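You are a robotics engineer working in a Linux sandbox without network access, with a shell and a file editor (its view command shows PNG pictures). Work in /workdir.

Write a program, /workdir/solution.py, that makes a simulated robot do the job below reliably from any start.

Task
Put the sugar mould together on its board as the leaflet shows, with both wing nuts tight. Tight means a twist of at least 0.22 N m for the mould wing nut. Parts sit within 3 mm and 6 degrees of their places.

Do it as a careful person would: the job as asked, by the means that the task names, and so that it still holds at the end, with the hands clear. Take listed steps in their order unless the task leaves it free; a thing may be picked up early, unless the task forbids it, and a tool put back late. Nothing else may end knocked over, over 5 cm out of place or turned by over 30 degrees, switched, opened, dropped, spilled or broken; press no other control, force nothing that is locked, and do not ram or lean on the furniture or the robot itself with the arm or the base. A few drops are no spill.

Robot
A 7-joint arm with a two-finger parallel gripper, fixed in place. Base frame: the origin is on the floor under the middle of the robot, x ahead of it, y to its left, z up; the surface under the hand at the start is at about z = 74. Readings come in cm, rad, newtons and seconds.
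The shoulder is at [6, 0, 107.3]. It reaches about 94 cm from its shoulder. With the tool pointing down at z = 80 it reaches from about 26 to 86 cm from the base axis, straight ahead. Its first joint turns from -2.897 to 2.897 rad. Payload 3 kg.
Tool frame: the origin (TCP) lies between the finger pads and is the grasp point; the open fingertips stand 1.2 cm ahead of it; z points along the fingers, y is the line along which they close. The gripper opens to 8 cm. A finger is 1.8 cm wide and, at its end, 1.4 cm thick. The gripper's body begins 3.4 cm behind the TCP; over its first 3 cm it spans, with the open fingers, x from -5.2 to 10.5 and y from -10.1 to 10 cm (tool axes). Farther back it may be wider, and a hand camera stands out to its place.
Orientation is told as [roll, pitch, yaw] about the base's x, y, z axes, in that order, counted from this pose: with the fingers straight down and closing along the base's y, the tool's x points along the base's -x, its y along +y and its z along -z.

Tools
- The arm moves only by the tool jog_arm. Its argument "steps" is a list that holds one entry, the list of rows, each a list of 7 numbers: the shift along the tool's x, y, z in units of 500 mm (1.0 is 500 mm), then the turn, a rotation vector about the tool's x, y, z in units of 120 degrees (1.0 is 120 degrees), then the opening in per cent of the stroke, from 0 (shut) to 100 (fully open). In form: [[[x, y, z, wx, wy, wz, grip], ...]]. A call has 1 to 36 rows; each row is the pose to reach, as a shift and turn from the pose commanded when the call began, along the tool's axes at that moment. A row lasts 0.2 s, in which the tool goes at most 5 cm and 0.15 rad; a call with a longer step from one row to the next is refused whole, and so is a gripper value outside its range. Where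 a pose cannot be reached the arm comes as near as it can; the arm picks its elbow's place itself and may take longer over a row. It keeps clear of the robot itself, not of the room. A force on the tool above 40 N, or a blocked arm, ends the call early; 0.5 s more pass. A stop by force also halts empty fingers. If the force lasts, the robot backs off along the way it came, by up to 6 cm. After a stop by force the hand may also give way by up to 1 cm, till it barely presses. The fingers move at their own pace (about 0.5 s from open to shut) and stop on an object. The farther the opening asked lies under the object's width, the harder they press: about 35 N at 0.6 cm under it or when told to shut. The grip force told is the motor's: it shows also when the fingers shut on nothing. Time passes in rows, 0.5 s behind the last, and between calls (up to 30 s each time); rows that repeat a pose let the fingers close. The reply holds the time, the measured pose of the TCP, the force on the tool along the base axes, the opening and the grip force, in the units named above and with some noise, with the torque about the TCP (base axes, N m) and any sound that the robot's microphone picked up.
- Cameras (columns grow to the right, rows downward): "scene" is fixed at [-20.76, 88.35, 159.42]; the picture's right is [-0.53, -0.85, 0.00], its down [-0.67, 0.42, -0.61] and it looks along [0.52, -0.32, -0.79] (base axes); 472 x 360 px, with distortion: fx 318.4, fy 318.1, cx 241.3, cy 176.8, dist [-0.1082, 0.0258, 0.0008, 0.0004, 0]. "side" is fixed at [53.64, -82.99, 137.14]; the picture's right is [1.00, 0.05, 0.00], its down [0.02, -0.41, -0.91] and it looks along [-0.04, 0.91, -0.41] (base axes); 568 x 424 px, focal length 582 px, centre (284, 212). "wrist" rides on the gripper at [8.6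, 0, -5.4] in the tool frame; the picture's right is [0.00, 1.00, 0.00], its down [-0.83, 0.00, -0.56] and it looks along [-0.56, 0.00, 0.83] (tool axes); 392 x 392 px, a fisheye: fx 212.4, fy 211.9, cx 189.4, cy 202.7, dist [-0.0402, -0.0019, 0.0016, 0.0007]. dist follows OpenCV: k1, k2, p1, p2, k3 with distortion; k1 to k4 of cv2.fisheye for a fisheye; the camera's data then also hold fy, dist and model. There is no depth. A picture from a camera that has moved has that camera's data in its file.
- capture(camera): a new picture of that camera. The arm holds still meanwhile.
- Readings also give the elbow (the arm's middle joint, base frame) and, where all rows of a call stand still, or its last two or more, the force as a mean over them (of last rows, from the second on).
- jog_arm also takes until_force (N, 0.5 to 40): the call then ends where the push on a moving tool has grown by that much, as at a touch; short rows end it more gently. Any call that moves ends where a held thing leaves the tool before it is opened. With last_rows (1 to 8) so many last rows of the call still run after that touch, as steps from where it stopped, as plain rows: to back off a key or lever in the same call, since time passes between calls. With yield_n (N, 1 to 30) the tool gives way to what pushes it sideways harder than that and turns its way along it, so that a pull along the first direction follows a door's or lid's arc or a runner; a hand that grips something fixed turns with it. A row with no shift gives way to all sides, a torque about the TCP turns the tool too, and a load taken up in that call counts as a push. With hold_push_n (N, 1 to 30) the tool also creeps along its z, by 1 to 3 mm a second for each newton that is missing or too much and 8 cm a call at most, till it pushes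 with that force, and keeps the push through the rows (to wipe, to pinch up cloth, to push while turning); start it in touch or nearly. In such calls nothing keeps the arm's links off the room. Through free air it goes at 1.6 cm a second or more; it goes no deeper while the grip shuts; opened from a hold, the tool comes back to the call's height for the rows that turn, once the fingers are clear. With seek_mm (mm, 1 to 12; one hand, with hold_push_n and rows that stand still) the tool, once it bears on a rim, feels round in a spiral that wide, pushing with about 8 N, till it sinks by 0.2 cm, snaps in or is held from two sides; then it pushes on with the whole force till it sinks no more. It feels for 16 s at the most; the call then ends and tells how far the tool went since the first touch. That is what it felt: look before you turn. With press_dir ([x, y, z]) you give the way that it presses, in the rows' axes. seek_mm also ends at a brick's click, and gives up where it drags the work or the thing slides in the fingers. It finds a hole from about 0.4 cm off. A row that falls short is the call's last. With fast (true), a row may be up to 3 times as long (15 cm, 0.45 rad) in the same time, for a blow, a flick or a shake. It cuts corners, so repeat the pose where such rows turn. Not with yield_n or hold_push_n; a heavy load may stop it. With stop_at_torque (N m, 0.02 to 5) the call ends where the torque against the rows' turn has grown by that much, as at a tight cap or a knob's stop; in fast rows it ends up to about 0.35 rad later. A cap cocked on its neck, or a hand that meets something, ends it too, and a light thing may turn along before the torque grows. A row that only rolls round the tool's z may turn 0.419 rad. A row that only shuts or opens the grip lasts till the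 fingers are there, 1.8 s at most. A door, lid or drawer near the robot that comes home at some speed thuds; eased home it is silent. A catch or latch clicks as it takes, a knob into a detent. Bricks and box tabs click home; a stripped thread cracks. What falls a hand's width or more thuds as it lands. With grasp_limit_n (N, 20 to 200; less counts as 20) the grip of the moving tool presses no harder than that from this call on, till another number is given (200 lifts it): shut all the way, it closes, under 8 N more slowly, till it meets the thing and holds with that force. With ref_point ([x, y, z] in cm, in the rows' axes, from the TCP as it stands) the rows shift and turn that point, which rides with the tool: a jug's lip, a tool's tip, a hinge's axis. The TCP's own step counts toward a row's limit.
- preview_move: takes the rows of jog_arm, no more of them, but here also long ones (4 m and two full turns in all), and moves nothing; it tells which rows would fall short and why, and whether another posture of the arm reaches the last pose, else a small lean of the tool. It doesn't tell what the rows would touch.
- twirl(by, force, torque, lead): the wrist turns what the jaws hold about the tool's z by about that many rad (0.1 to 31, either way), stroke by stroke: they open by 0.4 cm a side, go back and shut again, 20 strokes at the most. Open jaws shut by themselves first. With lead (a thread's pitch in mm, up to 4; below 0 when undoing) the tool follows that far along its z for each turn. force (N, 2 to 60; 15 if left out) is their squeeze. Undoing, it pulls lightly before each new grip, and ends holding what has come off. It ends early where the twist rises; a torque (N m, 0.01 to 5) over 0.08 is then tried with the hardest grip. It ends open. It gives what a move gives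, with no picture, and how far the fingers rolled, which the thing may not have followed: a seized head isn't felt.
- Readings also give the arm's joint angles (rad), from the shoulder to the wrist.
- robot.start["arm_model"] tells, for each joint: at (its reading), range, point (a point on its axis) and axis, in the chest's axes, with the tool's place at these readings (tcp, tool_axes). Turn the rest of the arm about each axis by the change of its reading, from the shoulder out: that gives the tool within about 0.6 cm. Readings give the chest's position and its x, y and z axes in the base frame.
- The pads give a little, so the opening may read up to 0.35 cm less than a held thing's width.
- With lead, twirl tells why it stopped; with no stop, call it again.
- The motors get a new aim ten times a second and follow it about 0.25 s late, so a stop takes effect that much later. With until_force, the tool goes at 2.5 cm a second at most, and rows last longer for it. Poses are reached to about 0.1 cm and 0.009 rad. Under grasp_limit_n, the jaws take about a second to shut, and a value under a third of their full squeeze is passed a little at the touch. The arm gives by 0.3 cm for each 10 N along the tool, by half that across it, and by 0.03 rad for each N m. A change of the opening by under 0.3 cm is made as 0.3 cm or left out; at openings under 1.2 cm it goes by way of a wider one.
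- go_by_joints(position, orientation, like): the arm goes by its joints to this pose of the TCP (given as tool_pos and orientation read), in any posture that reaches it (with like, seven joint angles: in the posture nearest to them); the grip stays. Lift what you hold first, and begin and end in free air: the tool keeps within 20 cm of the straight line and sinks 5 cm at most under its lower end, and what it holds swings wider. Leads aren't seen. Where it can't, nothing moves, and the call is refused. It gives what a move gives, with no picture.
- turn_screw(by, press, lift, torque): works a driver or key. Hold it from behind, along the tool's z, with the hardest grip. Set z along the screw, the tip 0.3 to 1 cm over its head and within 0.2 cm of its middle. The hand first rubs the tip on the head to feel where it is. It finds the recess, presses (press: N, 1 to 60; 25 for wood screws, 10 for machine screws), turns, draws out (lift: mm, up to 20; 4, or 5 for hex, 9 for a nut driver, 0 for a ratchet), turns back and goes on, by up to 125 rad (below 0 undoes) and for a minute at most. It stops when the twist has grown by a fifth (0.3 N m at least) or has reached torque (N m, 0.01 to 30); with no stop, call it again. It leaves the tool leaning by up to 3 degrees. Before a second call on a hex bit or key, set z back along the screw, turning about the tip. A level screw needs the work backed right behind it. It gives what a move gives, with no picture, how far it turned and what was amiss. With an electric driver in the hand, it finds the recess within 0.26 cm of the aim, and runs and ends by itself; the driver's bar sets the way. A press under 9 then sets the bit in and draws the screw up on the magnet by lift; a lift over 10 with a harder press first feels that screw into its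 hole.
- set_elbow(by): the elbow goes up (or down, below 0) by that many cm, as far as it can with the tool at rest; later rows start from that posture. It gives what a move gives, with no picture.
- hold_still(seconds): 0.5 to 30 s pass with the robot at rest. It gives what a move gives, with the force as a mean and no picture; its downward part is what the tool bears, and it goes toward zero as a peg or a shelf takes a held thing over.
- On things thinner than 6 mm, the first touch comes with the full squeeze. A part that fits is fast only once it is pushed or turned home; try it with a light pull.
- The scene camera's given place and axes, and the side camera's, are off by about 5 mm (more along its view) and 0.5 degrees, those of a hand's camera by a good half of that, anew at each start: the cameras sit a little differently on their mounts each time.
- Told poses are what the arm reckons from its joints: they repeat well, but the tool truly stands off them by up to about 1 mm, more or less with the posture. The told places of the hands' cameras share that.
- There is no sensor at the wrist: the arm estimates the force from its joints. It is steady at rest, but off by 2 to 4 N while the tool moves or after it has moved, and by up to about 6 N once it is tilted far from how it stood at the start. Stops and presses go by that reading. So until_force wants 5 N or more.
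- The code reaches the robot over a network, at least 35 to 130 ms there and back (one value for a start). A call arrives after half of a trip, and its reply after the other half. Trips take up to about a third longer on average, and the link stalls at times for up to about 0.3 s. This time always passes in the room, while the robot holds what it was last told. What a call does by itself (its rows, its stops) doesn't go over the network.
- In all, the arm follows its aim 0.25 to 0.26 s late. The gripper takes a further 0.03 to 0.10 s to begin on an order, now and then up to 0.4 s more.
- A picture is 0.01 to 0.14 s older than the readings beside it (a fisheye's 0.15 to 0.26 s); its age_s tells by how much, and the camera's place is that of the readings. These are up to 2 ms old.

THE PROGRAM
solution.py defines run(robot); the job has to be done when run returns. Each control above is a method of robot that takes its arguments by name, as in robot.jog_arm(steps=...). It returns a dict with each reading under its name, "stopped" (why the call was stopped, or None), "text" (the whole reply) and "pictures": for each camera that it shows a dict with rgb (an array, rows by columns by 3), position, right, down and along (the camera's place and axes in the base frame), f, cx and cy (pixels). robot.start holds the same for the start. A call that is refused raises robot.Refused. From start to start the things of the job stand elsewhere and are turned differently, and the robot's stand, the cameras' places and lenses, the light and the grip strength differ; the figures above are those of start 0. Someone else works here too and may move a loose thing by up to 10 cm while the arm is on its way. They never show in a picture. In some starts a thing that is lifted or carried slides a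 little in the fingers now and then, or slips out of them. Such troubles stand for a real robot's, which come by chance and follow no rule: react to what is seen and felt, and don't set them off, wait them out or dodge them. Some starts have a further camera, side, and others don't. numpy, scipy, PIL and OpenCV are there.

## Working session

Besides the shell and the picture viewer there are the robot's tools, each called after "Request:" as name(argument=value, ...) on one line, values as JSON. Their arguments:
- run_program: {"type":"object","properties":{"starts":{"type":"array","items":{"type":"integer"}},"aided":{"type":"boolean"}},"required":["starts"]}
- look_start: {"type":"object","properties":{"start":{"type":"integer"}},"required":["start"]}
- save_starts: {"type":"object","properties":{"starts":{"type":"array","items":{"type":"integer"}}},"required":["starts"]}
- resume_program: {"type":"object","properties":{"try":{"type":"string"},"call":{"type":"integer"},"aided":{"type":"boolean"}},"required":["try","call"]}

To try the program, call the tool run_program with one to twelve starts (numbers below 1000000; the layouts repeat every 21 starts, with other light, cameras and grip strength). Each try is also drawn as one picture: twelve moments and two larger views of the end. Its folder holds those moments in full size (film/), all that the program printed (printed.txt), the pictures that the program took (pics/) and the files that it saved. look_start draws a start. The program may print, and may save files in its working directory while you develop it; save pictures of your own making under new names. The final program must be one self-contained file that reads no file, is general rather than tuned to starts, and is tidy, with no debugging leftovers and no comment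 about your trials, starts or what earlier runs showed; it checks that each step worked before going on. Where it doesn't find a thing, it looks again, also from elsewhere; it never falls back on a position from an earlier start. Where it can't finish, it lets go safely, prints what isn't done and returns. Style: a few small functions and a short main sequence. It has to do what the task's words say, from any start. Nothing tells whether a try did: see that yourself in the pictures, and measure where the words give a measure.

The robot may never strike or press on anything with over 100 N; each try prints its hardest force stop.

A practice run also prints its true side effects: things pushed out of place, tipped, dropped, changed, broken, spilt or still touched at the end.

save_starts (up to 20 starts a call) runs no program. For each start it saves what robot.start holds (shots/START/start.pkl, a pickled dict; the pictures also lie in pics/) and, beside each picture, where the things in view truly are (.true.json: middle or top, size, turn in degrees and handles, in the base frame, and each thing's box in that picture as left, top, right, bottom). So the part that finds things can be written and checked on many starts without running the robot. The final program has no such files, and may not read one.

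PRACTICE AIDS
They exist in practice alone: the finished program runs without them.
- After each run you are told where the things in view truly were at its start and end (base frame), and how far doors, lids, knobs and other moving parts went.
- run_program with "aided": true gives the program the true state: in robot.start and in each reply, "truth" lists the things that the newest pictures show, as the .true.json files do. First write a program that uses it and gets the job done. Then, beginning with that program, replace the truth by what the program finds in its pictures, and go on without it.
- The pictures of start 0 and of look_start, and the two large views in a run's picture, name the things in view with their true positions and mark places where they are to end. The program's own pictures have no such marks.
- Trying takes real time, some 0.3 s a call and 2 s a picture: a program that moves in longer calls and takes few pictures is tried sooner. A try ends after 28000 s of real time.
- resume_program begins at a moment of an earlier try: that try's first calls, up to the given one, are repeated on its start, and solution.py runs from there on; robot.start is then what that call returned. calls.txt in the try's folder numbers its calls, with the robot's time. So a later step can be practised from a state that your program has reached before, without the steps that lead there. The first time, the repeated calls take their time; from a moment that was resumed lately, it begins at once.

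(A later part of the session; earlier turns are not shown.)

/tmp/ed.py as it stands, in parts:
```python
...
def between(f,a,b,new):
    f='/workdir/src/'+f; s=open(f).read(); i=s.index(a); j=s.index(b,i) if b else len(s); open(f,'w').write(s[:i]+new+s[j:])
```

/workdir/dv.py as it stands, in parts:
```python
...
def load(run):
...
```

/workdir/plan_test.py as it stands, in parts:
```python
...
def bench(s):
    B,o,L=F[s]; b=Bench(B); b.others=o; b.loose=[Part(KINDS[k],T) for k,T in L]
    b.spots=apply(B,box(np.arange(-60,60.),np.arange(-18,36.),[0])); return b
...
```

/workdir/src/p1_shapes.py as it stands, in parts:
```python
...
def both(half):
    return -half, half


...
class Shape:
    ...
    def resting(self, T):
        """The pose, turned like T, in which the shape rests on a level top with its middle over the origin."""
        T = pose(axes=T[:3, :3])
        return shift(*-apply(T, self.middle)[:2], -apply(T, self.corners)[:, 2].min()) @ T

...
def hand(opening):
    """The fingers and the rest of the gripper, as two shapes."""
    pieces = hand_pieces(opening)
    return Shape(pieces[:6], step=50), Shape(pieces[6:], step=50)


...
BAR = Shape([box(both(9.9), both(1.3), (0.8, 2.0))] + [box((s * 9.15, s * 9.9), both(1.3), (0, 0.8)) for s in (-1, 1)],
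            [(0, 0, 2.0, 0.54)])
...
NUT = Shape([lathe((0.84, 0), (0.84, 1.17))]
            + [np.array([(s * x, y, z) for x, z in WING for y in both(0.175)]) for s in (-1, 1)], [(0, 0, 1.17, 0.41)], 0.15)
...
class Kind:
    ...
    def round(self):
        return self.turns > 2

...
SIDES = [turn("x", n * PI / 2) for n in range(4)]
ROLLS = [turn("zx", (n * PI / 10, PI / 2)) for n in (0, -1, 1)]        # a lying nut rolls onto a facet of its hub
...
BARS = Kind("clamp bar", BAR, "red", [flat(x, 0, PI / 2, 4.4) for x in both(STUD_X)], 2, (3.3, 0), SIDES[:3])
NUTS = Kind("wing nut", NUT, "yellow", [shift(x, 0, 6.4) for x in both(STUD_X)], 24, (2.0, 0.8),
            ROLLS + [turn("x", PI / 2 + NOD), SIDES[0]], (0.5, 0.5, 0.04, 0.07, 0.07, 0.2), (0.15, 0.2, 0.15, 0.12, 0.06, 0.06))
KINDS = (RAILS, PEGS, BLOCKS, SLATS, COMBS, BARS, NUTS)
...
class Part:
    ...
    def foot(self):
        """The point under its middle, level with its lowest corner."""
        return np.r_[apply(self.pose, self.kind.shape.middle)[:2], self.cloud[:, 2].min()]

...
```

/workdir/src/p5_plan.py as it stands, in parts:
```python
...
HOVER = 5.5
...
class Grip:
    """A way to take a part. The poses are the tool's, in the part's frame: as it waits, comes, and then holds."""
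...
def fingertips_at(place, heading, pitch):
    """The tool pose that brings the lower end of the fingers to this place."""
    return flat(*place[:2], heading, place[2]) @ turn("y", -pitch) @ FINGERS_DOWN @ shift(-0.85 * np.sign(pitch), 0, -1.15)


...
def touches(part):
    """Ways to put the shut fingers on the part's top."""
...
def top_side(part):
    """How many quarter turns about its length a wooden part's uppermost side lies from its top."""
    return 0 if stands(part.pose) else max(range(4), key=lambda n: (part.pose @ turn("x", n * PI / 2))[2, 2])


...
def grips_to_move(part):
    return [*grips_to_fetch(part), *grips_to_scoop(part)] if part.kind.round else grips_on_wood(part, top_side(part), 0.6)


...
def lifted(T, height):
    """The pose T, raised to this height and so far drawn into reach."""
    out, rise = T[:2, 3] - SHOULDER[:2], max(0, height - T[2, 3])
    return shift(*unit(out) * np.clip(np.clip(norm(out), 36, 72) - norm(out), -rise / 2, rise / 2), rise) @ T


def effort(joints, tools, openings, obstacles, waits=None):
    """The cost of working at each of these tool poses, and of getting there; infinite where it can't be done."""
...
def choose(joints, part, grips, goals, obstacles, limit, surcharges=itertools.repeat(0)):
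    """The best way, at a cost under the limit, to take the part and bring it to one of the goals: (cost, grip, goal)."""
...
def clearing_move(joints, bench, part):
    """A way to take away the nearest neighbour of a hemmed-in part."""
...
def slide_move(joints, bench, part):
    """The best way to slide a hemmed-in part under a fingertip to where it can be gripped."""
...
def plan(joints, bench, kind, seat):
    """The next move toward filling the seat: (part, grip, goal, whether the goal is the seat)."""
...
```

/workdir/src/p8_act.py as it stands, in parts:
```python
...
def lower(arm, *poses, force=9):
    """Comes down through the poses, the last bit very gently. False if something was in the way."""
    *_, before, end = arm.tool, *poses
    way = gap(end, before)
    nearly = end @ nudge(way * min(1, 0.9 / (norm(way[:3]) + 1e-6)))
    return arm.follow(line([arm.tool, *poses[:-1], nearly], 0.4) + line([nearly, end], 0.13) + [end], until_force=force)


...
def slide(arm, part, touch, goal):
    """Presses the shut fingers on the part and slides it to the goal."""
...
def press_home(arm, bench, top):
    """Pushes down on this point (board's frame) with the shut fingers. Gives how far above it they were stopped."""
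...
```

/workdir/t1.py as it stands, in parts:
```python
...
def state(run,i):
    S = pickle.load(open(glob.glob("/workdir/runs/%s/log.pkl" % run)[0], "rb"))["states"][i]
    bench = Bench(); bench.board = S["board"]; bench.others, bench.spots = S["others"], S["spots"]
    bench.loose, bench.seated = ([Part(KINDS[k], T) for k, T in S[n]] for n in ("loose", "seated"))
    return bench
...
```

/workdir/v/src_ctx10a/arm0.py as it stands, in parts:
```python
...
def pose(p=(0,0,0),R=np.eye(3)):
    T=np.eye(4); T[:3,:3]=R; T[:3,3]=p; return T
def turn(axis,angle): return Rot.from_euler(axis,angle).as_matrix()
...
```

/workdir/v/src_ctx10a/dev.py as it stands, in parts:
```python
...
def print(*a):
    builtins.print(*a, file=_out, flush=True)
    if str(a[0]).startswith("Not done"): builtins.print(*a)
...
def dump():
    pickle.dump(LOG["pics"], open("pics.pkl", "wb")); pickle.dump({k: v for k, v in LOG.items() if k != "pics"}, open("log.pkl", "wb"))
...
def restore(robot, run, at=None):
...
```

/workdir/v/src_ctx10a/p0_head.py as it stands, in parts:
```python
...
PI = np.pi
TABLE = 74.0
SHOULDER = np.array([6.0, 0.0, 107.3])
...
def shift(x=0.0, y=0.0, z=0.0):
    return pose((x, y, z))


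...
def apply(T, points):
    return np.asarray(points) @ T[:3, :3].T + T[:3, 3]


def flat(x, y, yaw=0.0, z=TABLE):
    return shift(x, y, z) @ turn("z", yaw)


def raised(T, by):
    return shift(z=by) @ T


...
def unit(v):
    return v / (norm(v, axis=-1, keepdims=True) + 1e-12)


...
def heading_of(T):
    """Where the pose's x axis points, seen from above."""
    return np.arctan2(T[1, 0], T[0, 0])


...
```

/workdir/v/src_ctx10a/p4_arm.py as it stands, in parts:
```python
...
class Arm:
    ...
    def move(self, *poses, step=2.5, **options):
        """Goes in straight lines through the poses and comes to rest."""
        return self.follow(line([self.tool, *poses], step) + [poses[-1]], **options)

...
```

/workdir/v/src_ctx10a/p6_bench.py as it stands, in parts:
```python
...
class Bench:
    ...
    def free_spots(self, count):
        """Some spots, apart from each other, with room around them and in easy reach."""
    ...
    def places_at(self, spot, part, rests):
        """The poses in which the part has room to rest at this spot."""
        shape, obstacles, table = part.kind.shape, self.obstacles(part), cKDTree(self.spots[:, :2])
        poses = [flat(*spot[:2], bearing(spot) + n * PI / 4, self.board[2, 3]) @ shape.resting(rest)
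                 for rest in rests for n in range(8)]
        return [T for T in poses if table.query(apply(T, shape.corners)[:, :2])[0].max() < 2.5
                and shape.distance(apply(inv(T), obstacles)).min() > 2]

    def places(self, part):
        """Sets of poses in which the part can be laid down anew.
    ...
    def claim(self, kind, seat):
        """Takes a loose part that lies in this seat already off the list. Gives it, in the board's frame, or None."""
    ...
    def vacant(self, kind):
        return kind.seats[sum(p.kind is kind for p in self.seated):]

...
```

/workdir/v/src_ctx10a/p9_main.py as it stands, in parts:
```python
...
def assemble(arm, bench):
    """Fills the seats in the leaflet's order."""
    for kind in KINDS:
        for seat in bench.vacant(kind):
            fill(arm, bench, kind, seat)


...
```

View /workdir/v/a.jpg

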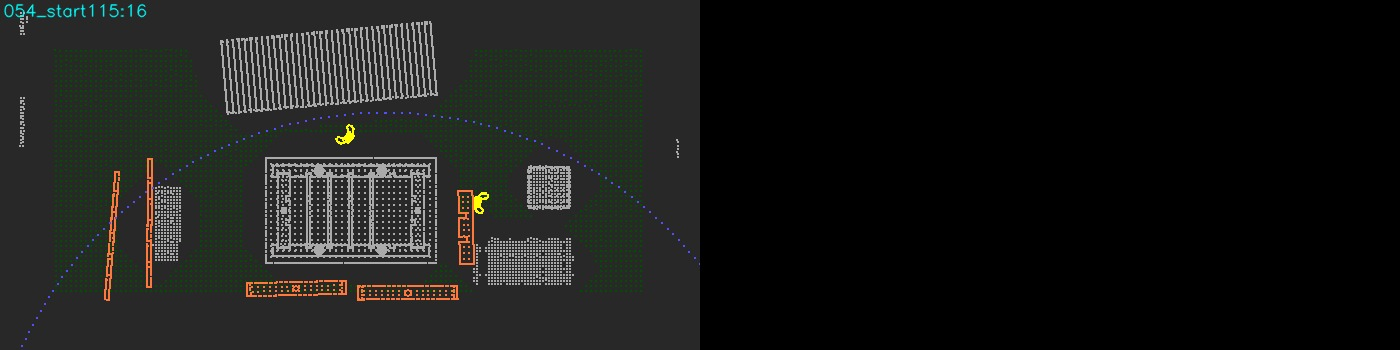

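```bash
cd /workdir; grep -l SLIDE runs/*/log.txt; for f in $(grep -l SLIDE runs/*/log.txt | grep -v 115); do echo $f; grep -v "#" $f | grep -A6 SLIDE | head -16 | cut -c1-170; done; grep -v "#" runs/054_start115/log.txt | grep -A7 SLIDE | head -18 | cut -c1-200
```

```text
runs/034_start10/log.txt
runs/034_start63/log.txt
runs/034_start65/log.txt
runs/034_start68/log.txt
runs/034_start74/log.txt
runs/045_start87/log.txt
runs/047_start87/log.txt
runs/048_start87/log.txt
runs/049_start102/log.txt
runs/049_start94/log.txt
runs/050_start102/log.txt
runs/052_start105/log.txt
runs/054_start115/log.txt
runs/054_start123/log.txt
runs/034_start10/log.txt
wing nut cost 0.0 t 1074.0 SLIDE w 0 0 [0.02 1.89 0.7 ] [-0.01 -1.    0.  ] call 690
    !! t=1115.2 stopped in row 9: the force on the tool changed by as much as was aske [] [3.1, -0.4, 1.0] 0.0
    slid [0.9, 3.5, 6.2] [ 0.97 -2.76  0.18] [ 0.94 -2.89  0.01]
    !! t=1128.0 None ['out of reach, approached as far as the arm can: row 3 (row 3: the arm is stretched; short by 1.8 cm and 0.017 rad)'] [1.4, 1.7, 0.5] 7.99
MISHAP the arm was stopped on its way 1128.0 [83.28  5.58 91.45] 7.99 call 704
    !! t=1130.5 None ['out of reach, approached as far as the arm can: row 2 (row 2: the arm is stretched; short by 0.7 cm and 0.0 rad)'] [2.7, 1.0, -0.1] 7.99
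    !! t=1137.6 None ['out of reach, approached as far as the arm can: row 2 (row 2: the arm is stretched; short by 0.3 cm and 0.0 rad)'] [2.3, 1.1, 1.1] 7.99
runs/034_start63/log.txt
locking peg cost 2.2 t 349.9 SLIDE w 0 0 [0.24 2.35 1.18] [ 0.52 -0.85 -0.09] call 235
    !! t=373.0 stopped in row 12: the force on the tool changed by as much as was ask [] [-0.2, -0.1, 2.3] 0.0
    slid [-0.8, -0.5, 1.0] [-2.91 -0.14 -0.41] [-2.93 -0.17 -0.  ]
    stock locking peg [49.53 12.01  0.7 ] up [0.   0.99 0.11]
locking peg cost 2.8 t 432.6 RELAY w 1.8 2.5 [-0.17  1.12  0.85] [ 0.14 -0.93  0.35] call 295
locking peg cost 0.5 t 496.5 direct w 1.8 3.3 [0.   0.72 0.73] [-0.   -0.84 -0.55] call 316
    down -0.10 [ 0.05 -0.03 -0.1  -6.58  4.03 -2.53]
runs/034_start65/log.txt
locking peg cost 0.0 t 319.9 SLIDE w 0 0 [-0.02  2.    1.14] [-0.   -0.99 -0.11] call 212
    !! t=361.2 stopped in row 10: the force on the tool changed by as much as was ask [] [-0.9, -0.2, -0.5] 0.0
    !! t=362.6 stopped in row 4: the force on the tool passed its limit at 40 N (the  [] [-1.1, 1.0, -0.8] 0.0
    slid [-1.1, 1.0, -0.8] [-0.17 -0.52 -0.08] [ -5.17 -10.92  -0.  ]
    stock locking peg [13.93 16.61  0.72] up [-0.    0.99  0.11]
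locking peg cost 0.0 t 423.8 SLIDE w 0 0 [-0.01  2.    1.24] [ 0.   -0.99 -0.11] call 272
    !! t=467.0 stopped in row 10: the force on the tool changed by as much as was ask [] [0.6, -0.4, 0.2] 0.0
    slid [0.8, 0.4, -0.8] [-3.94 -8.2  -0.34] [-3.88 -8.24 -0.  ]
    stock locking peg [18.14 16.58  0.75] up [0.   0.99 0.11]
locking peg cost 0.0 t 535.8 SLIDE w 0 0 [-0.02  2.    1.14] [-0.   -0.99 -0.11] call 332
    !! t=577.9 stopped in row 9: the force on the tool changed by as much as was aske [] [-1.4, 0.1, 0.2] 0.0
    slid [-2.2, 2.1, 5.2] [-2.77 -1.14 -0.06] [-2.78 -1.31 -0.  ]
    stock locking peg [19.71 15.03  0.74] up [0.   0.99 0.11]
locking peg cost 2.8 t 640.2 RELAY w 0.9 2.3 [ 0.15  1.02 -1.28] [-0.15 -0.97 -0.18] call 392
locking peg cost 0.5 t 708.0 direct w 1.8 3.3 [0.   0.68 0.71] [-0.   -0.84 -0.55] call 416
    down -0.14 [ 0.04 -0.04 -0.14  8.9   5.36  2.25]
runs/034_start68/log.txt
wing nut cost 0.0 t 1474.1 SLIDE w 0 0 [0.71 1.76 0.77] [-0.24 -0.97  0.01] call 896
    !! t=1517.9 stopped in row 8: the force on the tool changed by as much as was aske [] [-0.5, 0.8, 2.8] 0.0
    slid [-0.5, 1.3, 2.4] [ 2.76  1.1  -0.17] [ 2.74  1.14 -0.01]
    stock wing nut [ 3.02 17.53  0.84] up [0.2  0.98 0.01]
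wing nut cost 0.0 t 1583.1 SLIDE w 0 0 [0.41 1.85 0.7 ] [-0.2  -0.98 -0.01] call 958
    !! t=1629.5 stopped in row 7: the force on the tool changed by as much as was aske [] [-1.0, 1.8, 2.3] 0.0
    slid [-0.3, -2.4, 7.2] [-0.95  2.8   0.15] [-1.07  2.9  -0.01]
    stock wing nut [ 0.96 18.37  0.81] up [-0.21  0.98 -0.  ]
wing nut cost 0.0 t 1691.2 SLIDE w 0 0 [-0.42  1.85  0.7 ] [ 0.21 -0.98  0.  ] call 1021
    !! t=1732.4 stopped in row 8: the force on the tool changed by as much as was aske [] [-0.7, 1.5, 1.7] 0.0
    slid [-2.0, 3.1, 5.9] [ 2.29 -1.75  0.18] [ 2.36 -1.91 -0.01]
    stock wing nut [ 3.27 18.69  0.84] up [0.22 0.98 0.02]
wing nut cost 0.0 t 1787.4 SLIDE w 0 0 [0.48 1.83 0.73] [-0.22 -0.98 -0.02] call 1081
    !! t=1828.9 stopped in row 8: the force on the tool changed by as much as was aske [] [-0.8, 0.3, 2.1] 0.0
    slid [0.3, 0.2, 6.4] [-2.14  1.9   0.16] [-2.33  1.92 -0.02]
    stock wing nut [ 1.08 18.49  0.81] up [-0.21  0.98 -0.  ]
runs/034_start74/log.txt
locking peg cost 1.2 t 316.9 SLIDE w 0 0 [0.6  2.24 1.17] [ 0.3  -0.95 -0.1 ] call 230
    !! t=360.5 stopped in row 9: the force on the tool changed by as much as was aske [] [2.9, -1.2, 1.4] 0.0
    !! t=362.4 stopped in row 7: the force on the tool passed its limit at 40 N (the  [] [2.7, -2.9, -0.8] 0.0
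    slid [2.7, -2.9, -0.8] [ 0.78  1.39 -0.11] [ 6.97 13.29  0.  ]
    stock locking peg [35.05 -1.3   0.77] up [-0.    0.99  0.11]
locking peg cost 3.1 t 422.6 RELAY w 0.9 1.6 [ 0.14  0.94 -1.29] [-0.15 -0.97 -0.18] call 292
locking peg cost 0.3 t 486.1 direct w 1.8 3.3 [-0.    0.68  0.79] [ 0.   -0.76 -0.64] call 316
runs/045_start87/log.txt
locking peg cost 1.2 t 1044.5 SLIDE w 0 0 [-0.49  2.2   1.16] [-0.3  -0.95 -0.1 ] call 649
    !! t=1086.2 stopped in row 9: the force on the tool changed by as much as was aske [] [1.3, -3.5, 1.1] 0.0
    slid [2.7, -2.9, 1.8] [-2.52  1.68 -0.2 ] [-2.43  1.71 -0.  ]
    stock locking peg [ 8.69 20.73  0.74] up [-0.    0.99  0.11]
    stock locking peg [ -7.93 -12.42   0.76] up [-0.    0.99  0.11]
locking peg cost 1.2 t 1141.0 SLIDE w 0 0 [-0.49  2.2   1.26] [-0.29 -0.95 -0.11] call 709
    !! t=1184.2 stopped in row 10: the force on the tool changed by as much as was ask [] [1.7, -2.2, -0.2] 0.0
    slid [3.6, -1.4, 3.2] [-2.52  1.82 -0.19] [-2.43  1.66 -0.  ]
    stock locking peg [ -8.   -12.41   0.75] up [-0.    0.99  0.11]
    stock locking peg [ 7.77 20.01  0.76] up [-0.    0.99  0.11]
locking peg cost 0.0 t 1241.2 SLIDE w 0 0 [-0.01  2.    1.24] [ 0.   -0.99 -0.11] call 769
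    !! t=1282.7 stopped in row 8: the force on the tool changed by as much as was aske [] [2.0, -1.6, 0.4] 0.0
    slid [0.7, -0.2, 4.3] [-2.78 -0.5  -0.08] [-2.96 -0.53  0.01]
    stock locking peg [ 7.21 18.58  0.74] up [-0.    0.99  0.11]
    stock locking peg [ -7.98 -12.38   0.76] up [-0.    0.99  0.11]
locking peg cost 1.8 t 1340.6 RELAY w 6.0 6.7 [-0.39  0.69 -1.32] [-0.35 -0.93 -0.1 ] call 829
runs/047_start87/log.txt
locking peg cost 1.2 t 1521.6 SLIDE w 0 0 [0.45 2.2  1.16] [ 0.3  -0.95 -0.1 ] call 62
    hue 0.19 0.26
MISHAP the locking peg is no longer where it was 1559.1 [19.23 43.63 82.76] 0.0 call 67
    stock locking peg [ -7.94 -12.41   0.79] up [-0.    0.99  0.11]
locking peg cost 1.2 t 1621.7 SLIDE w 0 0 [0.45 2.2  1.22] [ 0.3  -0.95 -0.11] call 123
    hue 0.23 0.26
MISHAP the locking peg is no longer where it was 1660.7 [19.2  43.54 82.75] 0.0 call 128
    stock locking peg [ -7.95 -12.41   0.8 ] up [-0.    0.99  0.11]
locking peg cost 1.2 t 1723.2 SLIDE w 0 0 [0.46 2.2  1.26] [ 0.3  -0.95 -0.11] call 184
    hue 0.23 0.23
MISHAP the locking peg is no longer where it was 1762.0 [19.19 43.68 82.8 ] 0.0 call 189
    stock locking peg [ -7.97 -12.41   0.83] up [-0.    0.99  0.11]
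locking peg cost 1.2 t 1827.4 SLIDE w 0 0 [0.46 2.2  1.25] [ 0.3  -0.95 -0.11] call 245
    hue 0.23 0.18
MISHAP the locking peg is no longer where it was 1866.3 [19.21 43.63 82.86] 0.0 call 250
    stock locking peg [ -7.94 -12.41   0.79] up [-0.    0.99  0.11]
runs/048_start87/log.txt
locking peg cost 1.2 t 1511.8 SLIDE w 0 0 [0.45 2.2  1.16] [ 0.3  -0.95 -0.1 ] call 49
MISHAP the locking peg is no longer where it was 1549.4 [19.18 43.61 82.77] 0.0 call 54
    stock locking peg [ -7.96 -12.41   0.77] up [-0.    0.99  0.11]
locking peg cost 1.2 t 1613.1 SLIDE w 0 0 [0.45 2.2  1.16] [ 0.3  -0.95 -0.11] call 110
    !! t=1658.5 stopped in row 8: the force on the tool changed by as much as was aske [] [1.6, -0.4, 1.3] 0.0
    slid [3.5, -0.6, 0.6] [-3.06  0.28 -0.28] [-2.99  0.25  0.  ]
    stock locking peg [ -8.09 -12.44   0.79] up [-0.    0.99  0.11]
locking peg cost 1.2 t 1719.8 SLIDE w 0 0 [0.46 2.2  1.26] [ 0.3  -0.95 -0.11] call 172
    !! t=1764.9 stopped in row 7: the force on the tool changed by as much as was aske [] [2.4, -0.7, 2.6] 0.0
    slid [2.6, -0.3, -0.1] [-2.65 -1.48 -0.31] [-2.62 -1.45  0.  ]
    stock locking peg [ -8.   -12.93   0.79] up [-0.    0.99  0.11]
locking peg cost 0.0 t 1828.1 SLIDE w 0 0 [-0.01  2.    1.23] [ 0.   -0.99 -0.11] call 234
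    !! t=1872.9 stopped in row 7: the force on the tool passed its limit at 40 N (the  [] [1.3, -1.2, -0.8] 0.0
    slid [2.2, -1.4, 0.1] [-11.99   0.36  -0.33] [-11.98   0.3   -0.  ]
    stock locking peg [ -8.89 -16.79   0.83] up [-0.    0.99  0.12]
locking peg cost 2.8 t 1938.5 RELAY w 0.9 1.6 [ 0.15  1.01 -1.28] [-0.15 -0.99  0.  ] call 296
runs/049_start102/log.txt
cross slat cost 2.2 t 1004.1 SLIDE w 0 0 [0.03 0.11 4.22] [-0.    0.52 -0.85] call 629
MISHAP no way was found to take the cross slat 1040.3 [80.51 47.04 83.94] 0.0 call 633
    stock cross slat [30.82 34.53  1.39] up [-0.   -0.01  1.  ]
MISHAP no way was found to take the cross slat 1126.2 [ 5.19 70.46 97.6 ] 8.0 call 688
    stock cross slat [30.45 33.65  1.59] up [0. 0. 1.]
cross slat cost 6.5 t 1210.4 direct w 0.79 3.2 [ 4.9 -0.   2.5] [ 0.  0. -1.] call 743
MISHAP no way was found to take the cross slat 1249.0 [82.36 42.77 82.81] 3.15 call 748
--
cross slat cost 2.2 t 1422.2 SLIDE w 0 0 [ 0.02 -0.14  4.22] [ 0.   -0.52 -0.85] call 858
MISHAP no way was found to take the cross slat 1458.3 [80.47 47.44 84.06] 0.0 call 862
Not done, because no way was found to take the cross slat. Still to be fitted: 1 x cross slat, 2 x long comb, 2 x clamp bar, 2 x wing nut.
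runs/049_start94/log.txt
wing nut cost 0.0 t 1263.3 SLIDE w 0 0 [0.03 1.89 0.7 ] [-0.01 -1.   -0.  ] call 806
    !! t=1305.7 stopped in row 10: the force on the tool changed by as much as was ask [] [0.8, 2.2, 0.2] 0.0
    slid [-0.6, 5.8, 5.5] [ 0.88 -2.77  0.18] [ 0.82 -2.82 -0.01]
    stock wing nut [ 1.73 15.88  0.82] up [0.26 0.97 0.  ]
wing nut cost 0.0 t 1360.9 SLIDE w 0 0 [0.79 1.73 0.82] [-0.26 -0.97 -0.  ] call 866
    !! t=1403.5 stopped in row 7: the force on the tool changed by as much as was aske [] [-0.9, 2.5, 3.2] 0.0
    slid [0.5, 5.0, 5.2] [ 0.92 -2.74  0.29] [ 0.85 -2.82 -0.  ]
    stock wing nut [ 4.06 16.68  0.8 ] up [0.2  0.98 0.04]
wing nut cost 0.8 t 1460.8 RELAY w 4.0 5.4 [0.09 0.43 1.67] [-0.2  -0.98 -0.04] call 926
    !! t=1501.5 stopped in row 21: the force on the tool changed by as much as was ask [] [-0.2, 1.6, 0.4] 5.41
    reached [0.02 0.04 0.32] [-0.2, 1.6, 0.4]
runs/050_start102/log.txt
cross slat cost 2.8 t 808.8 SLIDE w 0 0 [ 0.03 -0.1   4.22] [-0.    0.64 -0.77] call 60
    !! t=852.1 stopped in row 10: the force on the tool changed by as much as was ask [] [0.2, -1.4, 3.1] 0.0
    slid [-1.0, 0.2, 3.0] [  3.49 -14.73  -0.03] [  3.35 -14.75   0.08]
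    stock cross slat [32.86 33.52  1.45] up [-0.   -0.01  1.  ]
cross slat cost 2.8 t 919.8 SLIDE w 0 0 [0.02 0.06 4.22] [ 0.   -0.64 -0.77] call 121
    !! t=964.4 stopped in row 9: the force on the tool changed by as much as was aske [] [0.5, -1.9, 5.2] 0.0
    slid [0.0, -0.5, 3.5] [  3.35 -14.73   0.01] [  3.31 -14.84   0.12]
    stock cross slat [34.49 32.71  1.45] up [-0.   -0.01  1.  ]
cross slat cost 2.8 t 1036.7 SLIDE w 0 0 [0.02 0.06 4.22] [ 0.   -0.64 -0.77] call 182
    !! t=1080.0 stopped in row 9: the force on the tool changed by as much as was aske [] [-0.5, 0.6, 4.4] 0.0
    slid [0.3, -0.2, 4.1] [  3.46 -14.78  -0.06] [  3.34 -14.75   0.1 ]
    stock cross slat [37.72 31.14  1.44] up [0.   0.01 1.  ]
cross slat cost 5.1 t 1143.6 direct w 0.79 3.2 [0.  0.  2.5] [ 0.  0. -1.] call 243
    reached [-0.03 -0.04 -0.  ] [0.1, -0.8, 2.5]
    !! t=1208.5 stopped in row 5: the force on the tool changed by as much as was aske [] [0.3, 0.5, 0.3] 0.68
runs/052_start105/log.txt
locking peg cost 2.0 t 467.6 SLIDE w 0 0 [0.18 2.26 1.26] [ 0.48 -0.87 -0.1 ] call 278
    !! t=510.0 stopped in row 11: the force on the tool changed by as much as was ask [] [-1.3, -0.7, 1.5] 0.0
    slid [1.1, 0.3, 0.7] [-2.84 -0.22 -0.32] [-2.86 -0.22  0.  ]
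    stock locking peg [49.83 12.18  0.7 ] up [-0.    0.99  0.11]
locking peg cost 1.5 t 567.5 RELAY w 6.0 7.4 [ 0.39  0.75 -1.32] [ 0.35 -0.93 -0.1 ] call 338
    reached [ 0.12 -0.08 -0.01] [-5.7, -2.8, 12.4]
    !! t=630.6 stopped in row 9: the force on the tool changed by as much as was aske [] [-0.4, -0.8, 1.7] 5.94
runs/054_start123/log.txt
wing nut cost 0.0 t 1921.4 SLIDE w 0 0 [1.71 0.02 3.35] [-0.06 -0.02 -1.  ] call 1164
MISHAP no way was found to take the wing nut 1956.6 [27.55 46.96 88.27] 0.0 call 1168
    stock wing nut [-6.26 -5.58  6.21] up [ 0.58 -0.17  0.8 ]
    stock wing nut [-5.92 -5.97  6.13] up [0.87 0.27 0.41]
wing nut cost 1.2 t 2043.8 SLIDE w 0 0 [ 3.06 -0.16  3.01] [-0.31  0.19 -0.93] call 1223
wing nut cost 1.2 t 2080.6 SLIDE w 0 0 [ 2.89 -0.18  3.19] [-0.25  0.5  -0.83] call 1228
MISHAP no way was found to take the wing nut 2114.7 [25.31 46.16 89.06] 0.0 call 1232
Not done, because no way was found to take the wing nut. Still to be fitted: 2 x wing nut.
cross slat cost 0.0 t 1198.1 SLIDE w 0 0 [0.   1.54 1.44] [-0. -1.  0.] call 769
    !! t=1242.8 stopped in row 8: the force on the tool changed by as much as was aske [] [-0.1, -0.8, 1.9] 0.0
    slid [4.4, -0.7, 5.3] [-5.3   2.45  0.09] [-5.49  2.43  0.03]
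    stock cross slat [21.11 -6.38  0.4 ] up [ 0.  1. -0.]
cross slat cost 1.3 t 1302.5 RELAY w 1.45 4.2 [0.02 0.68 0.7 ] [-0.02 -1.    0.  ] call 831
MISHAP the wing nut is no longer where it was 1340.6 [ 67.83 -17.17  81.06] 4.18 call 836
    stock cross slat [21.12 -6.37  0.39] up [ 0.  1. -0.]
cross slat cost 2.6 t 1401.1 RELAY w 2.6 4.4 [ 2.5 -0.   2.1] [ 0.  0. -1.] call 892
--
cross slat cost 0.0 t 1469.5 SLIDE w 0 0 [0.   1.54 1.44] [-0. -1.  0.] call 916
    !! t=1511.3 stopped in row 8: the force on the tool changed by as much as was aske [] [-0.5, 1.3, 1.7] 0.0
    !! t=1512.8 stopped in row 5: the force on the tool passed its limit at 40 N (the  [] [0.5, 0.4, -0.3] 0.0
    slid [0.5, 0.4, -0.3] [ 0.58 -0.65  0.12] [ 3.54 -4.81  0.03]
    stock cross slat [21.26 -6.26  0.38] up [ 0.  1. -0.]
cross slat cost 1.3 t 1572.6 RELAY w 1.45 4.2 [-0.01  0.76  0.7 ] [ 0.01 -1.   -0.  ] call 976
    reached [0.01 0.03 0.02] [0.4, 0.2, 0.5]
    !! t=1628.7 stopped in row 6: the force on the tool changed by as much as was aske [] [0.5, -0.1, 1.6] 1.6
cross slat cost 0.0 t 1632.7 SLIDE w 0 0 [0.   1.54 1.44] [-0. -1.  0.] call 994
```

```bash
cd /workdir; python - <<'E'
exec(open('/workdir/ed.py').read())
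between('p5_plan.py','def touches(part):','def top_side(','''def touches(part, way):
    """Ways to drive the part this way with the shut fingers: from behind or, less surely, by pressing on its top."""
    cloud = part.cloud
    top = cloud[cloud[:, 2] > cloud[:, 2].max() - 0.2].mean(0)
    for n, pitch in itertools.product(range(12), (0, 0.3, 0.5, 0.7)):
        on_top, behind = (fingertips_at(place, np.arctan2(way[1], way[0]) + n * PI / 6, pitch)
                          for place in (top, part.foot + (0, 0, 0.35)))
        while hand(0)[0].distance(apply(inv(behind), cloud)).min() < 0.4:
            behind = shift(*-0.2 * way) @ behind
        for cost, tool in [(4, on_top)] + [(0, behind)] * (n % 3 == 0):
            yield Grip(cost + 3 * pitch, 0, 0, *inv(part.pose) @ [raised(tool, HOVER), tool, tool])


''')
between('p5_plan.py','def slide_move(','def plan(','''def slide_move(joints, bench, part):
    """The best way to slide a hemmed-in or far-off part to where it can be gripped."""
    obstacles, table = bench.obstacles(part), cKDTree(bench.spots[:, :2])

    def space(T):
        return part.kind.shape.distance(apply(inv(T), obstacles)).min()

    def toil(touch, T):
        return touch.cost + effort(joints, (T @ touch.hold)[None], [0], obstacles)[0]

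    ways, least = [(np.inf, None)], min(space(part.pose) - 0.1, 0.5)
    directions = 12 if part.kind.round else 2 if part.kind.thin and not top_side(part) else 4
    for angle in heading_of(part.pose) + np.arange(directions) * 2 * PI / directions:
        way = np.array([np.cos(angle), np.sin(angle), 0])
        options = list(touches(part, way))
        costs = effort(joints, part.pose @ [t.hold for t in options], [0] * len(options), obstacles)
        touch = options[np.argmin(costs + [t.cost for t in options])]
        for distance in range(16):
            slid = Part(part.kind, shift(*distance * way) @ part.pose)
            if space(slid.pose) < least or np.isinf(toil(touch, slid.pose)):
                break
            if distance in (3, 6, 10, 15) and table.query(slid.pose[:2, 3])[0] < 8:
                cost = choose(joints, slid, grips_to_move(slid), [lifted(slid.pose, TABLE + 20)], obstacles, 10)[0]
                ways.append((cost + touch.cost + 0.1 * distance - 0.3 * min(space(slid.pose), 4), (part, touch, slid.pose)))
    return min(ways, key=lambda w: w[0])[1]


''')
between('p8_act.py','def slide(','def press_home(','''def slide(arm, part, touch, goal):
    """Feels for the part's top, or for the table behind it, with the shut fingers and slides the part to the goal."""
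    tool, way = part.pose @ touch.come, (goal - part.pose)[:3, 3]
    on_top = apply(tool, hand(0)[0].corners)[:, 2].min() > part.foot[2] + 0.5
    if lower(arm, raised(tool, 0.6), force=7):
        arm.move(raised(tool, -1.0), step=0.13, until_force=7)
    start = raised(arm.tool, -0.2 if on_top else 0.3)
    arm.move(start, step=0.1)
    arm.move(shift(*way) @ start, step=0.4, until_force=15)
    trace("slid", on_top, arm.reply["contact_force"], (arm.tool - tool)[:3, 3], way)
    clear = shift(*-0.5 * unit(way)) @ raised(arm.tool, 0.5)
    arm.move(clear, raised(clear, HOVER), step=1.0)
    part.pose = goal


''')
E
cat > t32.py <<'E'
exec(open('t1.py').read())
def trace(*a): pass
for a in sys.argv[1:]:
    r,t=a.split(':'); SS=pickle.load(open(glob.glob("runs/%s/log.pkl"%r)[0],"rb"))["states"]; i=min(range(len(SS)),key=lambda i:abs(SS[i]['t']-float(t))); b=state(r,i)
    kind=[k for k in KINDS if b.vacant(k)][0]; t0=time.time()
    for p in [p for p in b.loose if p.kind is kind]:
        m=slide_move(J,b,p)
        print(a,kind.name,apply(inv(b.board),p.pose[:3,3]).round(1),m and ('cost %.1f'%m[1].cost,(inv(b.board)[:3,:3]@(m[2]-p.pose)[:3,3]).round(1),apply(inv(b.board)@p.pose@m[1].hold,(0,0,1.15)).round(1)),'%.0fs'%(time.time()-t0),flush=True)
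E
(timeout 300 python t32.py 054_start115:1198.1 049_start94:1263.3 > v/a0.txt 2>&1 & timeout 300 python t32.py 052_start105:467.6 050_start102:808.8 045_start87:1044.5 > v/a1.txt 2>&1; wait); cat v/a0.txt v/a1.txt; grep " cost " runs/054_start115/log.txt | sed -n 14,19p | cut -c1-150; cat src/xs.py
```

```text
054_start115:1198.1 cross slat [24.  -3.3  0.4] ('cost 0.9', array([-1.5, 14.9,  0. ]), array([ 22.7, -12.7,   0.5])) 92s
049_start94:1263.3 wing nut [ 0.1 14.2  0.8] ('cost 4.0', array([14.2,  4.7, -0. ]), array([-0.4, 14.6,  1.6])) 22s
052_start105:467.6 locking peg [52.1 12.   0.9] ('cost 1.5', array([-1.3, -5.9, -0. ]), array([51.4, 15. ,  0.8])) 24s
050_start102:808.8 cross slat [30.8 34.5  0. ] ('cost 6.1', array([ 5.6, -2.1, -0. ]), array([31.1, 35.1,  3.4])) 18s
045_start87:1044.5 locking peg [ -9.3 -11.9   0.9] ('cost 4.9', array([-3. , -0.5,  0. ]), array([-10.4, -12.3,   2.1])) 18s
045_start87:1044.5 locking peg [ 9.1 21.2  0.9] ('cost 4.9', array([-3. , -0.5,  0. ]), array([ 8.5, 22.3,  2.1])) 37s
cross slat cost 0.3 t 908.2 direct w 0.79 2.3 [0.  0.  2.5] [ 0.  0. -1.] call 591
cross slat cost 0.3 t 985.1 direct w 0.79 2.3 [0.  0.  2.5] [ 0.  0. -1.] call 656
cross slat cost 1.8 t 1058.1 direct w 0.79 2.3 [-1.   0.   2.8] [ 0.56  0.   -0.83] call 687
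cross slat cost 0.8 t 1095.6 RELAY w 4.0 5.4 [-0.1   0.4   1.66] [ 0.25 -0.97 -0.02] call 708
cross slat cost 0.0 t 1198.1 SLIDE w 0 0 [0.   1.54 1.44] [-0. -1.  0.] call 769
cross slat cost 1.3 t 1302.5 RELAY w 1.45 4.2 [0.02 0.68 0.7 ] [-0.02 -1.    0.  ] call 831
def run(robot):
    arm, bench = restore(robot, "034")
    _install = install
    def once(*a):
        _install(*a); raise StopIteration
    def short(arm, bench, nut): print("would screw"); arm.look()
    globals().update(install=once, screw_down=short)
    try: assemble(arm, bench)
    except StopIteration: builtins.print("done")
    except Mishap as e: builtins.print("NOT DONE", e)
    finally: dump()
```

```bash
cd /workdir; sed -i 's/    arm.move(shift(\*way) @ start, step=0.4, until_force=15)/    arm.move(shift(*way) @ start, step=0.4, until_force=20)/' src/p8_act.py; cat > src/xn.py <<'E'


def run(robot):
    global plan
    arm, bench = restore(robot, RESUME, AT)
    n, t0, _plan = len(bench.seated), robot.start["time_s"], plan
    def plan(*a):
        if len(bench.seated) > n or arm.reply["time_s"] > t0 + 700: raise StopIteration
        return _plan(*a)
    try: assemble(arm, bench)
    except StopIteration: builtins.print("seated", len(bench.seated) - n)
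    except Mishap as e: builtins.print("NOT DONE", e)
    finally: dump()
RESUME, AT = "054_start115", 1198.1
E
sh mk.sh src/dev.py src/xn.py
```

```text
(no output)
```

Request:
resume_program(try="054_start115", call=769)

```text
start 115: the program ran to its end; ended at 1972 s after 439 calls; force stops 0; side effects: none; picture: runs/059_start115/film.png
truly, at the start (base frame, cm): side rail middle [65.2, 31.7, 75.6], turned -1.0 degrees; end block middle [81.9, -14.4, 75.4], turned -100.0 degrees; long comb middle [64.0, 47.2, 75.8], turned -1.0 degrees; red clamp bar middle [50.9, 17.9, 75.0], turned 1.0 degrees; side rail middle [61.6, 36.1, 75.6], turned 1.0 degrees; end block middle [82.4, -41.9, 75.4], turned -142.0 degrees; long comb middle [61.5, 54.7, 75.4], turned 175.0 degrees; red clamp bar middle [50.0, -4.5, 75.0], turned 0.0 degrees; cross slat middle [56.2, -19.5, 75.8], turned -90.0 degrees; cross slat middle [56.2, -23.5, 75.8], turned -90.0 degrees; cross slat middle [63.2, -46.0, 75.4], turned 63.0 degrees; cross slat middle [56.2, -31.5, 75.8], turned -90.0 degrees; cross slat middle [91.6, -22.8, 75.4], turned -96.0 degrees; yellow locking peg middle [45.6, -17.7, 74.7], turned -133.0 degrees; yellow locking peg middle [54.5, -12.5, 74.7], turned 27.0 degrees; yellow locking peg middle [45.7, -32.9, 74.7], turned 175.0 degrees
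truly, at the end (base frame, cm): side rail middle [58.6, 7.0, 77.6], turned -90.0 degrees; end block middle [66.5, 20.4, 77.8], turned -90.0 degrees; long comb middle [64.0, 47.2, 75.8], turned -1.0 degrees; red clamp bar middle [50.9, 17.9, 75.0], turned 1.0 degrees; side rail middle [74.4, 7.0, 77.6], turned 90.0 degrees; end block middle [66.5, -6.4, 77.8], turned 90.0 degrees; long comb middle [61.5, 54.7, 75.4], turned 175.0 degrees; red clamp bar middle [50.0, -4.5, 75.0], turned 0.0 degrees; cross slat middle [66.4, 7.0, 77.8], turned -90.0 degrees; cross slat middle [66.4, 11.2, 77.8], turned -90.0 degrees; cross slat middle [66.4, 15.4, 77.8], turned 90.0 degrees; cross slat middle [80.6, -18.6, 74.4], turned -84.0 degrees; cross slat middle [66.5, 2.8, 77.8], turned 90.0 degrees; yellow locking peg middle [74.4, 13.3, 77.9], turned -132.0 degrees; yellow locking peg middle [74.4, 0.7, 77.9], turned 61.0 degrees; yellow locking peg middle [58.6, 0.7, 77.9], turned -60.0 degrees
seated 0
```

```bash
cd /workdir; grep -v "#" runs/059_start115/log.txt | cut -c1-200 | head -50
```

```text
cross slat cost 0.9 t 1198.3 SLIDE w 0 0 [9.2  1.25 1.87] [-0.   -0.95  0.3 ] call 0
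    !! t=1244.1 stopped in row 10: the force on the tool changed by as much as was ask [] [1.0, -1.2, 1.7] 0.0
    slid 0.00 [-0.3, -1.3, 0.7] [14.98  1.49  0.06] [14.89  1.48 -0.02]
    stock cross slat [20.91 11.    0.36] up [ 0.  1. -0.]
cross slat cost 0.0 t 1310.1 SLIDE w 0 0 [9.2  1.06 1.4 ] [-0. -1.  0.] call 64
    !! t=1355.2 stopped in row 8: the force on the tool changed by as much as was aske [] [0.4, -0.1, 0.6] 0.0
    slid 0.00 [-2.3, 0.7, -1.7] [2.91 0.2  0.31] [2.92 0.17 0.1 ]
    stock cross slat [20.77 13.45  0.36] up [ 0.  1. -0.]
cross slat cost 0.0 t 1420.3 SLIDE w 0 0 [0.   1.09 4.8 ] [-0. -1.  0.] call 126
    !! t=1464.2 stopped in row 10: the force on the tool changed by as much as was ask [] [-0.8, 0.6, 1.6] 0.0
    slid 0.00 [-0.6, 2.3, 0.3] [ 0.11 -2.91  0.15] [ 0.15 -2.99  0.1 ]
    stock cross slat [23.04 13.66  0.34] up [ 0.  1. -0.]
cross slat cost 0.6 t 1525.3 RELAY w 4.1 4.8 [-0.    0.61  1.66] [-0. -1. -0.] call 187
cross slat cost 1.1 t 1563.9 RELAY w 4.0 4.7 [-0.18  0.63  1.28] [ 0.24 -0.84  0.49] call 192
    !! t=1596.0 stopped in row 21: the force on the tool changed by as much as was ask [] [-0.3, 0.1, 1.0] 4.79
    reached [-0.04  0.04 -0.03] [-0.3, 0.1, 1.0]
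    !! t=1597.1 stopped in row 3: the held thing left the tool; the commanded pose is  [] [0.1, 0.0, -0.1] 0.0
MISHAP the fingers missed the wing nut 1597.1 [ 68.57 -16.64  75.22] 0.0 call 198
    stock cross slat [23.08 13.64  0.36] up [ 0.  1. -0.]
cross slat cost 0.0 t 1657.5 SLIDE w 0 0 [0.  1.1 4.4] [-0. -1.  0.] call 254
    !! t=1699.9 stopped in row 10: the force on the tool changed by as much as was ask [] [-1.2, 0.3, 2.0] 0.0
    slid 0.00 [0.3, 1.6, -0.3] [ 0.25 -2.98  0.09] [ 0.21 -3.    0.02]
    stock cross slat [25.4  13.88  0.35] up [ 0.  1. -0.]
cross slat cost 0.0 t 1759.2 SLIDE w 0 0 [0.  1.1 4.4] [-0. -1.  0.] call 315
    !! t=1805.0 stopped in row 10: the force on the tool changed by as much as was ask [] [-0.2, 0.7, 1.7] 0.0
    slid 0.00 [-0.7, 2.2, 0.3] [ 0.32 -3.    0.09] [ 0.26 -3.07  0.05]
    stock cross slat [27.73 14.22  0.32] up [ 0.  1. -0.]
cross slat cost 0.0 t 1865.7 SLIDE w 0 0 [ 0.    1.08 -1.6 ] [-0. -1.  0.] call 377
    !! t=1911.9 stopped in row 11: the force on the tool changed by as much as was ask [] [-2.1, 0.5, 2.0] 0.0
    slid 0.00 [1.3, -1.6, 0.0] [-0.27  2.84  0.07] [-0.3   2.9   0.02]
    stock cross slat [25.55 14.07  0.34] up [ 0.  1. -0.]
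```

```bash
cd /workdir; python - <<'E'
exec(open('/workdir/ed.py').read())
between('p6_bench.py','    def places(self, part):','    def claim(','''    def places(self, part):
        """Sets of poses in which the part can be laid down anew.

        A nut goes on a clamp bar: on the table it would roll till one wing tip is out of reach. A wooden part that has
        fallen over is stood on its end, a thin one in the notch of an empty seat, or else put down as it lies.
        """
        kind, bars = part.kind, [self.board @ p.pose for p in self.seated if p.kind is BARS]
        if kind is NUTS and bars:
            rests = [NUT.resting(roll @ turn("z", PI * (part.pose[2, 1] < 0))) for roll in ROLLS[1:]]
            yield [bar @ flat(x, 0, yaw, BAR.high[2]) @ rest
                   for bar, x, yaw, rest in itertools.product(bars, both(4.9), both(PI / 2), rests)]
            return
        fallen, spots = 0 if kind.round else top_side(part), self.free_spots(4)
        if fallen and kind.thin:
            rests = [kind.shape.resting(turn("yz", a)) for a in itertools.product(both(PI / 2), (0, PI))]
            for seat in self.vacant(kind):
                yield [self.board @ seat @ shift(x) @ rest for x in both(kind.shape.high[0] - 1.4) for rest in rests]
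        elif fallen:
            yield from (self.places_at(spot, part, [turn("y", a) for a in both(PI / 2)]) for spot in spots)
        level = turn("z", -np.arctan2(part.pose[1, 2], part.pose[0, 2])) @ part.pose
        yield from (self.places_at(spot, part, [level if kind.round else SIDES[-fallen]]) for spot in spots)

''')
between('p5_plan.py','def choose(','        batch, grips','''def choose(joints, part, grips, goals, obstacles, limit, surcharges=0):
    """The best way, at a cost under the limit, to take the part and bring it to one of the goals: (cost, grip, goal)."""
    grips, best, surcharges = sorted(grips, key=lambda g: g.cost), (limit, None, None), np.zeros(len(goals)) + surcharges
    while grips and grips[0].cost + surcharges.min(initial=limit) + 1 < best[0]:
''')
between('p5_plan.py','def clearing_move(','        for places in','''def clearing_move(joints, bench, part):
    """Any way to lay the part down anew or, if it is hemmed in, to take away its nearest neighbour."""
    gaps = {other: cKDTree(other.cloud).query(part.cloud)[0].min() for other in bench.loose}
    for other in sorted(gaps, key=gaps.get):
''')
E
cat > t33.py <<'E'
"t33.py RUN:time ... : chain of offline plans, each taken as done"
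exec(open('t1.py').read())
def trace(*a): pass
for a in sys.argv[1:]:
    r,t=a.split(':'); SS=pickle.load(open(glob.glob("runs/%s/log.pkl"%r)[0],"rb"))["states"]; i=min(range(len(SS)),key=lambda i:abs(SS[i]['t']-float(t))); b=state(r,i)
    kind=[k for k in KINDS if b.vacant(k)][0]
    for _ in range(5):
        t0=time.time()
        try: p,g,goal,direct=plan(J,b,kind,b.vacant(kind)[0])
        except Mishap as e: print(a,e); break
        print(a,p.kind.name,'direct' if direct else 'relay' if g.width else 'SLIDE','cost %.1f w %.1f'%(g.cost,g.width),'at',apply(inv(b.board),p.pose[:3,3]).round(1),'to',apply(inv(b.board),goal[:3,3]).round(1),'up',goal[2,:3].round(1),'r %.0f'%norm(goal[:2,3]-SHOULDER[:2]),'%.0fs'%(time.time()-t0),flush=True)
        if direct: break
        p.pose=goal
E
(timeout 500 python t33.py 059_start115:1310.1 > v/a0.txt 2>&1 & timeout 500 python t33.py 059_start115:1865.7 > v/a1.txt 2>&1; wait); cat v/a0.txt v/a1.txt
```

```text
059_start115:1310.1 cross slat relay cost 1.0 w 2.8 at [22.3 11.1  0.4] to [ 8.4 -7.3  9.7] up [-1. -0. -0.] r 53 12s
059_start115:1310.1 cross slat relay cost 7.1 w 0.8 at [ 8.4 -7.3  9.7] to [26.  4. -0.] up [0. 0. 1.] r 67 34s
059_start115:1310.1 cross slat direct cost 0.3 w 0.8 at [26.  4. -0.] to [ 8.4 -0.   2.4] up [0. 0. 1.] r 60 1s
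059_start115:1865.7 cross slat relay cost 1.0 w 2.8 at [29.1 14.4  0.3] to [ 8.4 -4.5  9.7] up [ 1. -0.  0.] r 56 13s
059_start115:1865.7 cross slat relay cost 3.5 w 0.8 at [ 8.4 -4.5  9.7] to [26.  4. -0.] up [0. 0. 1.] r 67 13s
059_start115:1865.7 cross slat direct cost 0.3 w 0.8 at [26.  4. -0.] to [ 8.4 -0.   2.4] up [0. 0. 1.] r 60 1s
```

```bash
cd /workdir; sh mk.sh src/dev.py src/xn.py
```

```text
(no output)
```

Request:
resume_program(try="054_start115", call=769)

```text
start 115: the program ran to its end; ended at 2007 s after 403 calls; force stops 0; side effects: none; picture: runs/060_start115/film.png
truly, at the start (base frame, cm): side rail middle [65.2, 31.7, 75.6], turned -1.0 degrees; end block middle [81.9, -14.4, 75.4], turned -100.0 degrees; long comb middle [64.0, 47.2, 75.8], turned -1.0 degrees; red clamp bar middle [50.9, 17.9, 75.0], turned 1.0 degrees; side rail middle [61.6, 36.1, 75.6], turned 1.0 degrees; end block middle [82.4, -41.9, 75.4], turned -142.0 degrees; long comb middle [61.5, 54.7, 75.4], turned 175.0 degrees; red clamp bar middle [50.0, -4.5, 75.0], turned 0.0 degrees; cross slat middle [56.2, -19.5, 75.8], turned -90.0 degrees; cross slat middle [56.2, -23.5, 75.8], turned -90.0 degrees; cross slat middle [63.2, -46.0, 75.4], turned 63.0 degrees; cross slat middle [56.2, -31.5, 75.8], turned -90.0 degrees; cross slat middle [91.6, -22.8, 75.4], turned -96.0 degrees; yellow locking peg middle [45.6, -17.7, 74.7], turned -133.0 degrees; yellow locking peg middle [54.5, -12.5, 74.7], turned 27.0 degrees; yellow locking peg middle [45.7, -32.9, 74.7], turned 175.0 degrees
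truly, at the end (base frame, cm): side rail middle [50.2, 1.3, 77.2], turned -14.0 degrees; end block middle [66.4, 20.4, 77.8], turned -90.0 degrees; long comb middle [64.0, 47.2, 75.8], turned -1.0 degrees; red clamp bar middle [50.9, 17.9, 75.0], turned 1.0 degrees; side rail middle [74.4, 7.0, 77.6], turned 90.0 degrees; end block middle [66.4, -6.5, 77.8], turned 91.0 degrees; long comb middle [61.5, 54.7, 75.4], turned 175.0 degrees; red clamp bar middle [49.8, -4.5, 75.0], turned -1.0 degrees; cross slat middle [66.4, 6.9, 77.8], turned -89.0 degrees; cross slat middle [66.4, 11.0, 77.8], turned -89.0 degrees; cross slat middle [66.4, 15.2, 77.8], turned 92.0 degrees; cross slat middle [70.5, -19.6, 75.4], turned -104.0 degrees; cross slat middle [66.4, 2.8, 77.8], turned 90.0 degrees; yellow locking peg middle [74.3, 13.4, 77.9], turned -133.0 degrees; yellow locking peg middle [74.4, 0.8, 77.9], turned -18.0 degrees; yellow locking peg middle [56.1, -0.8, 77.5], turned -19.0 degrees
seated 0
```

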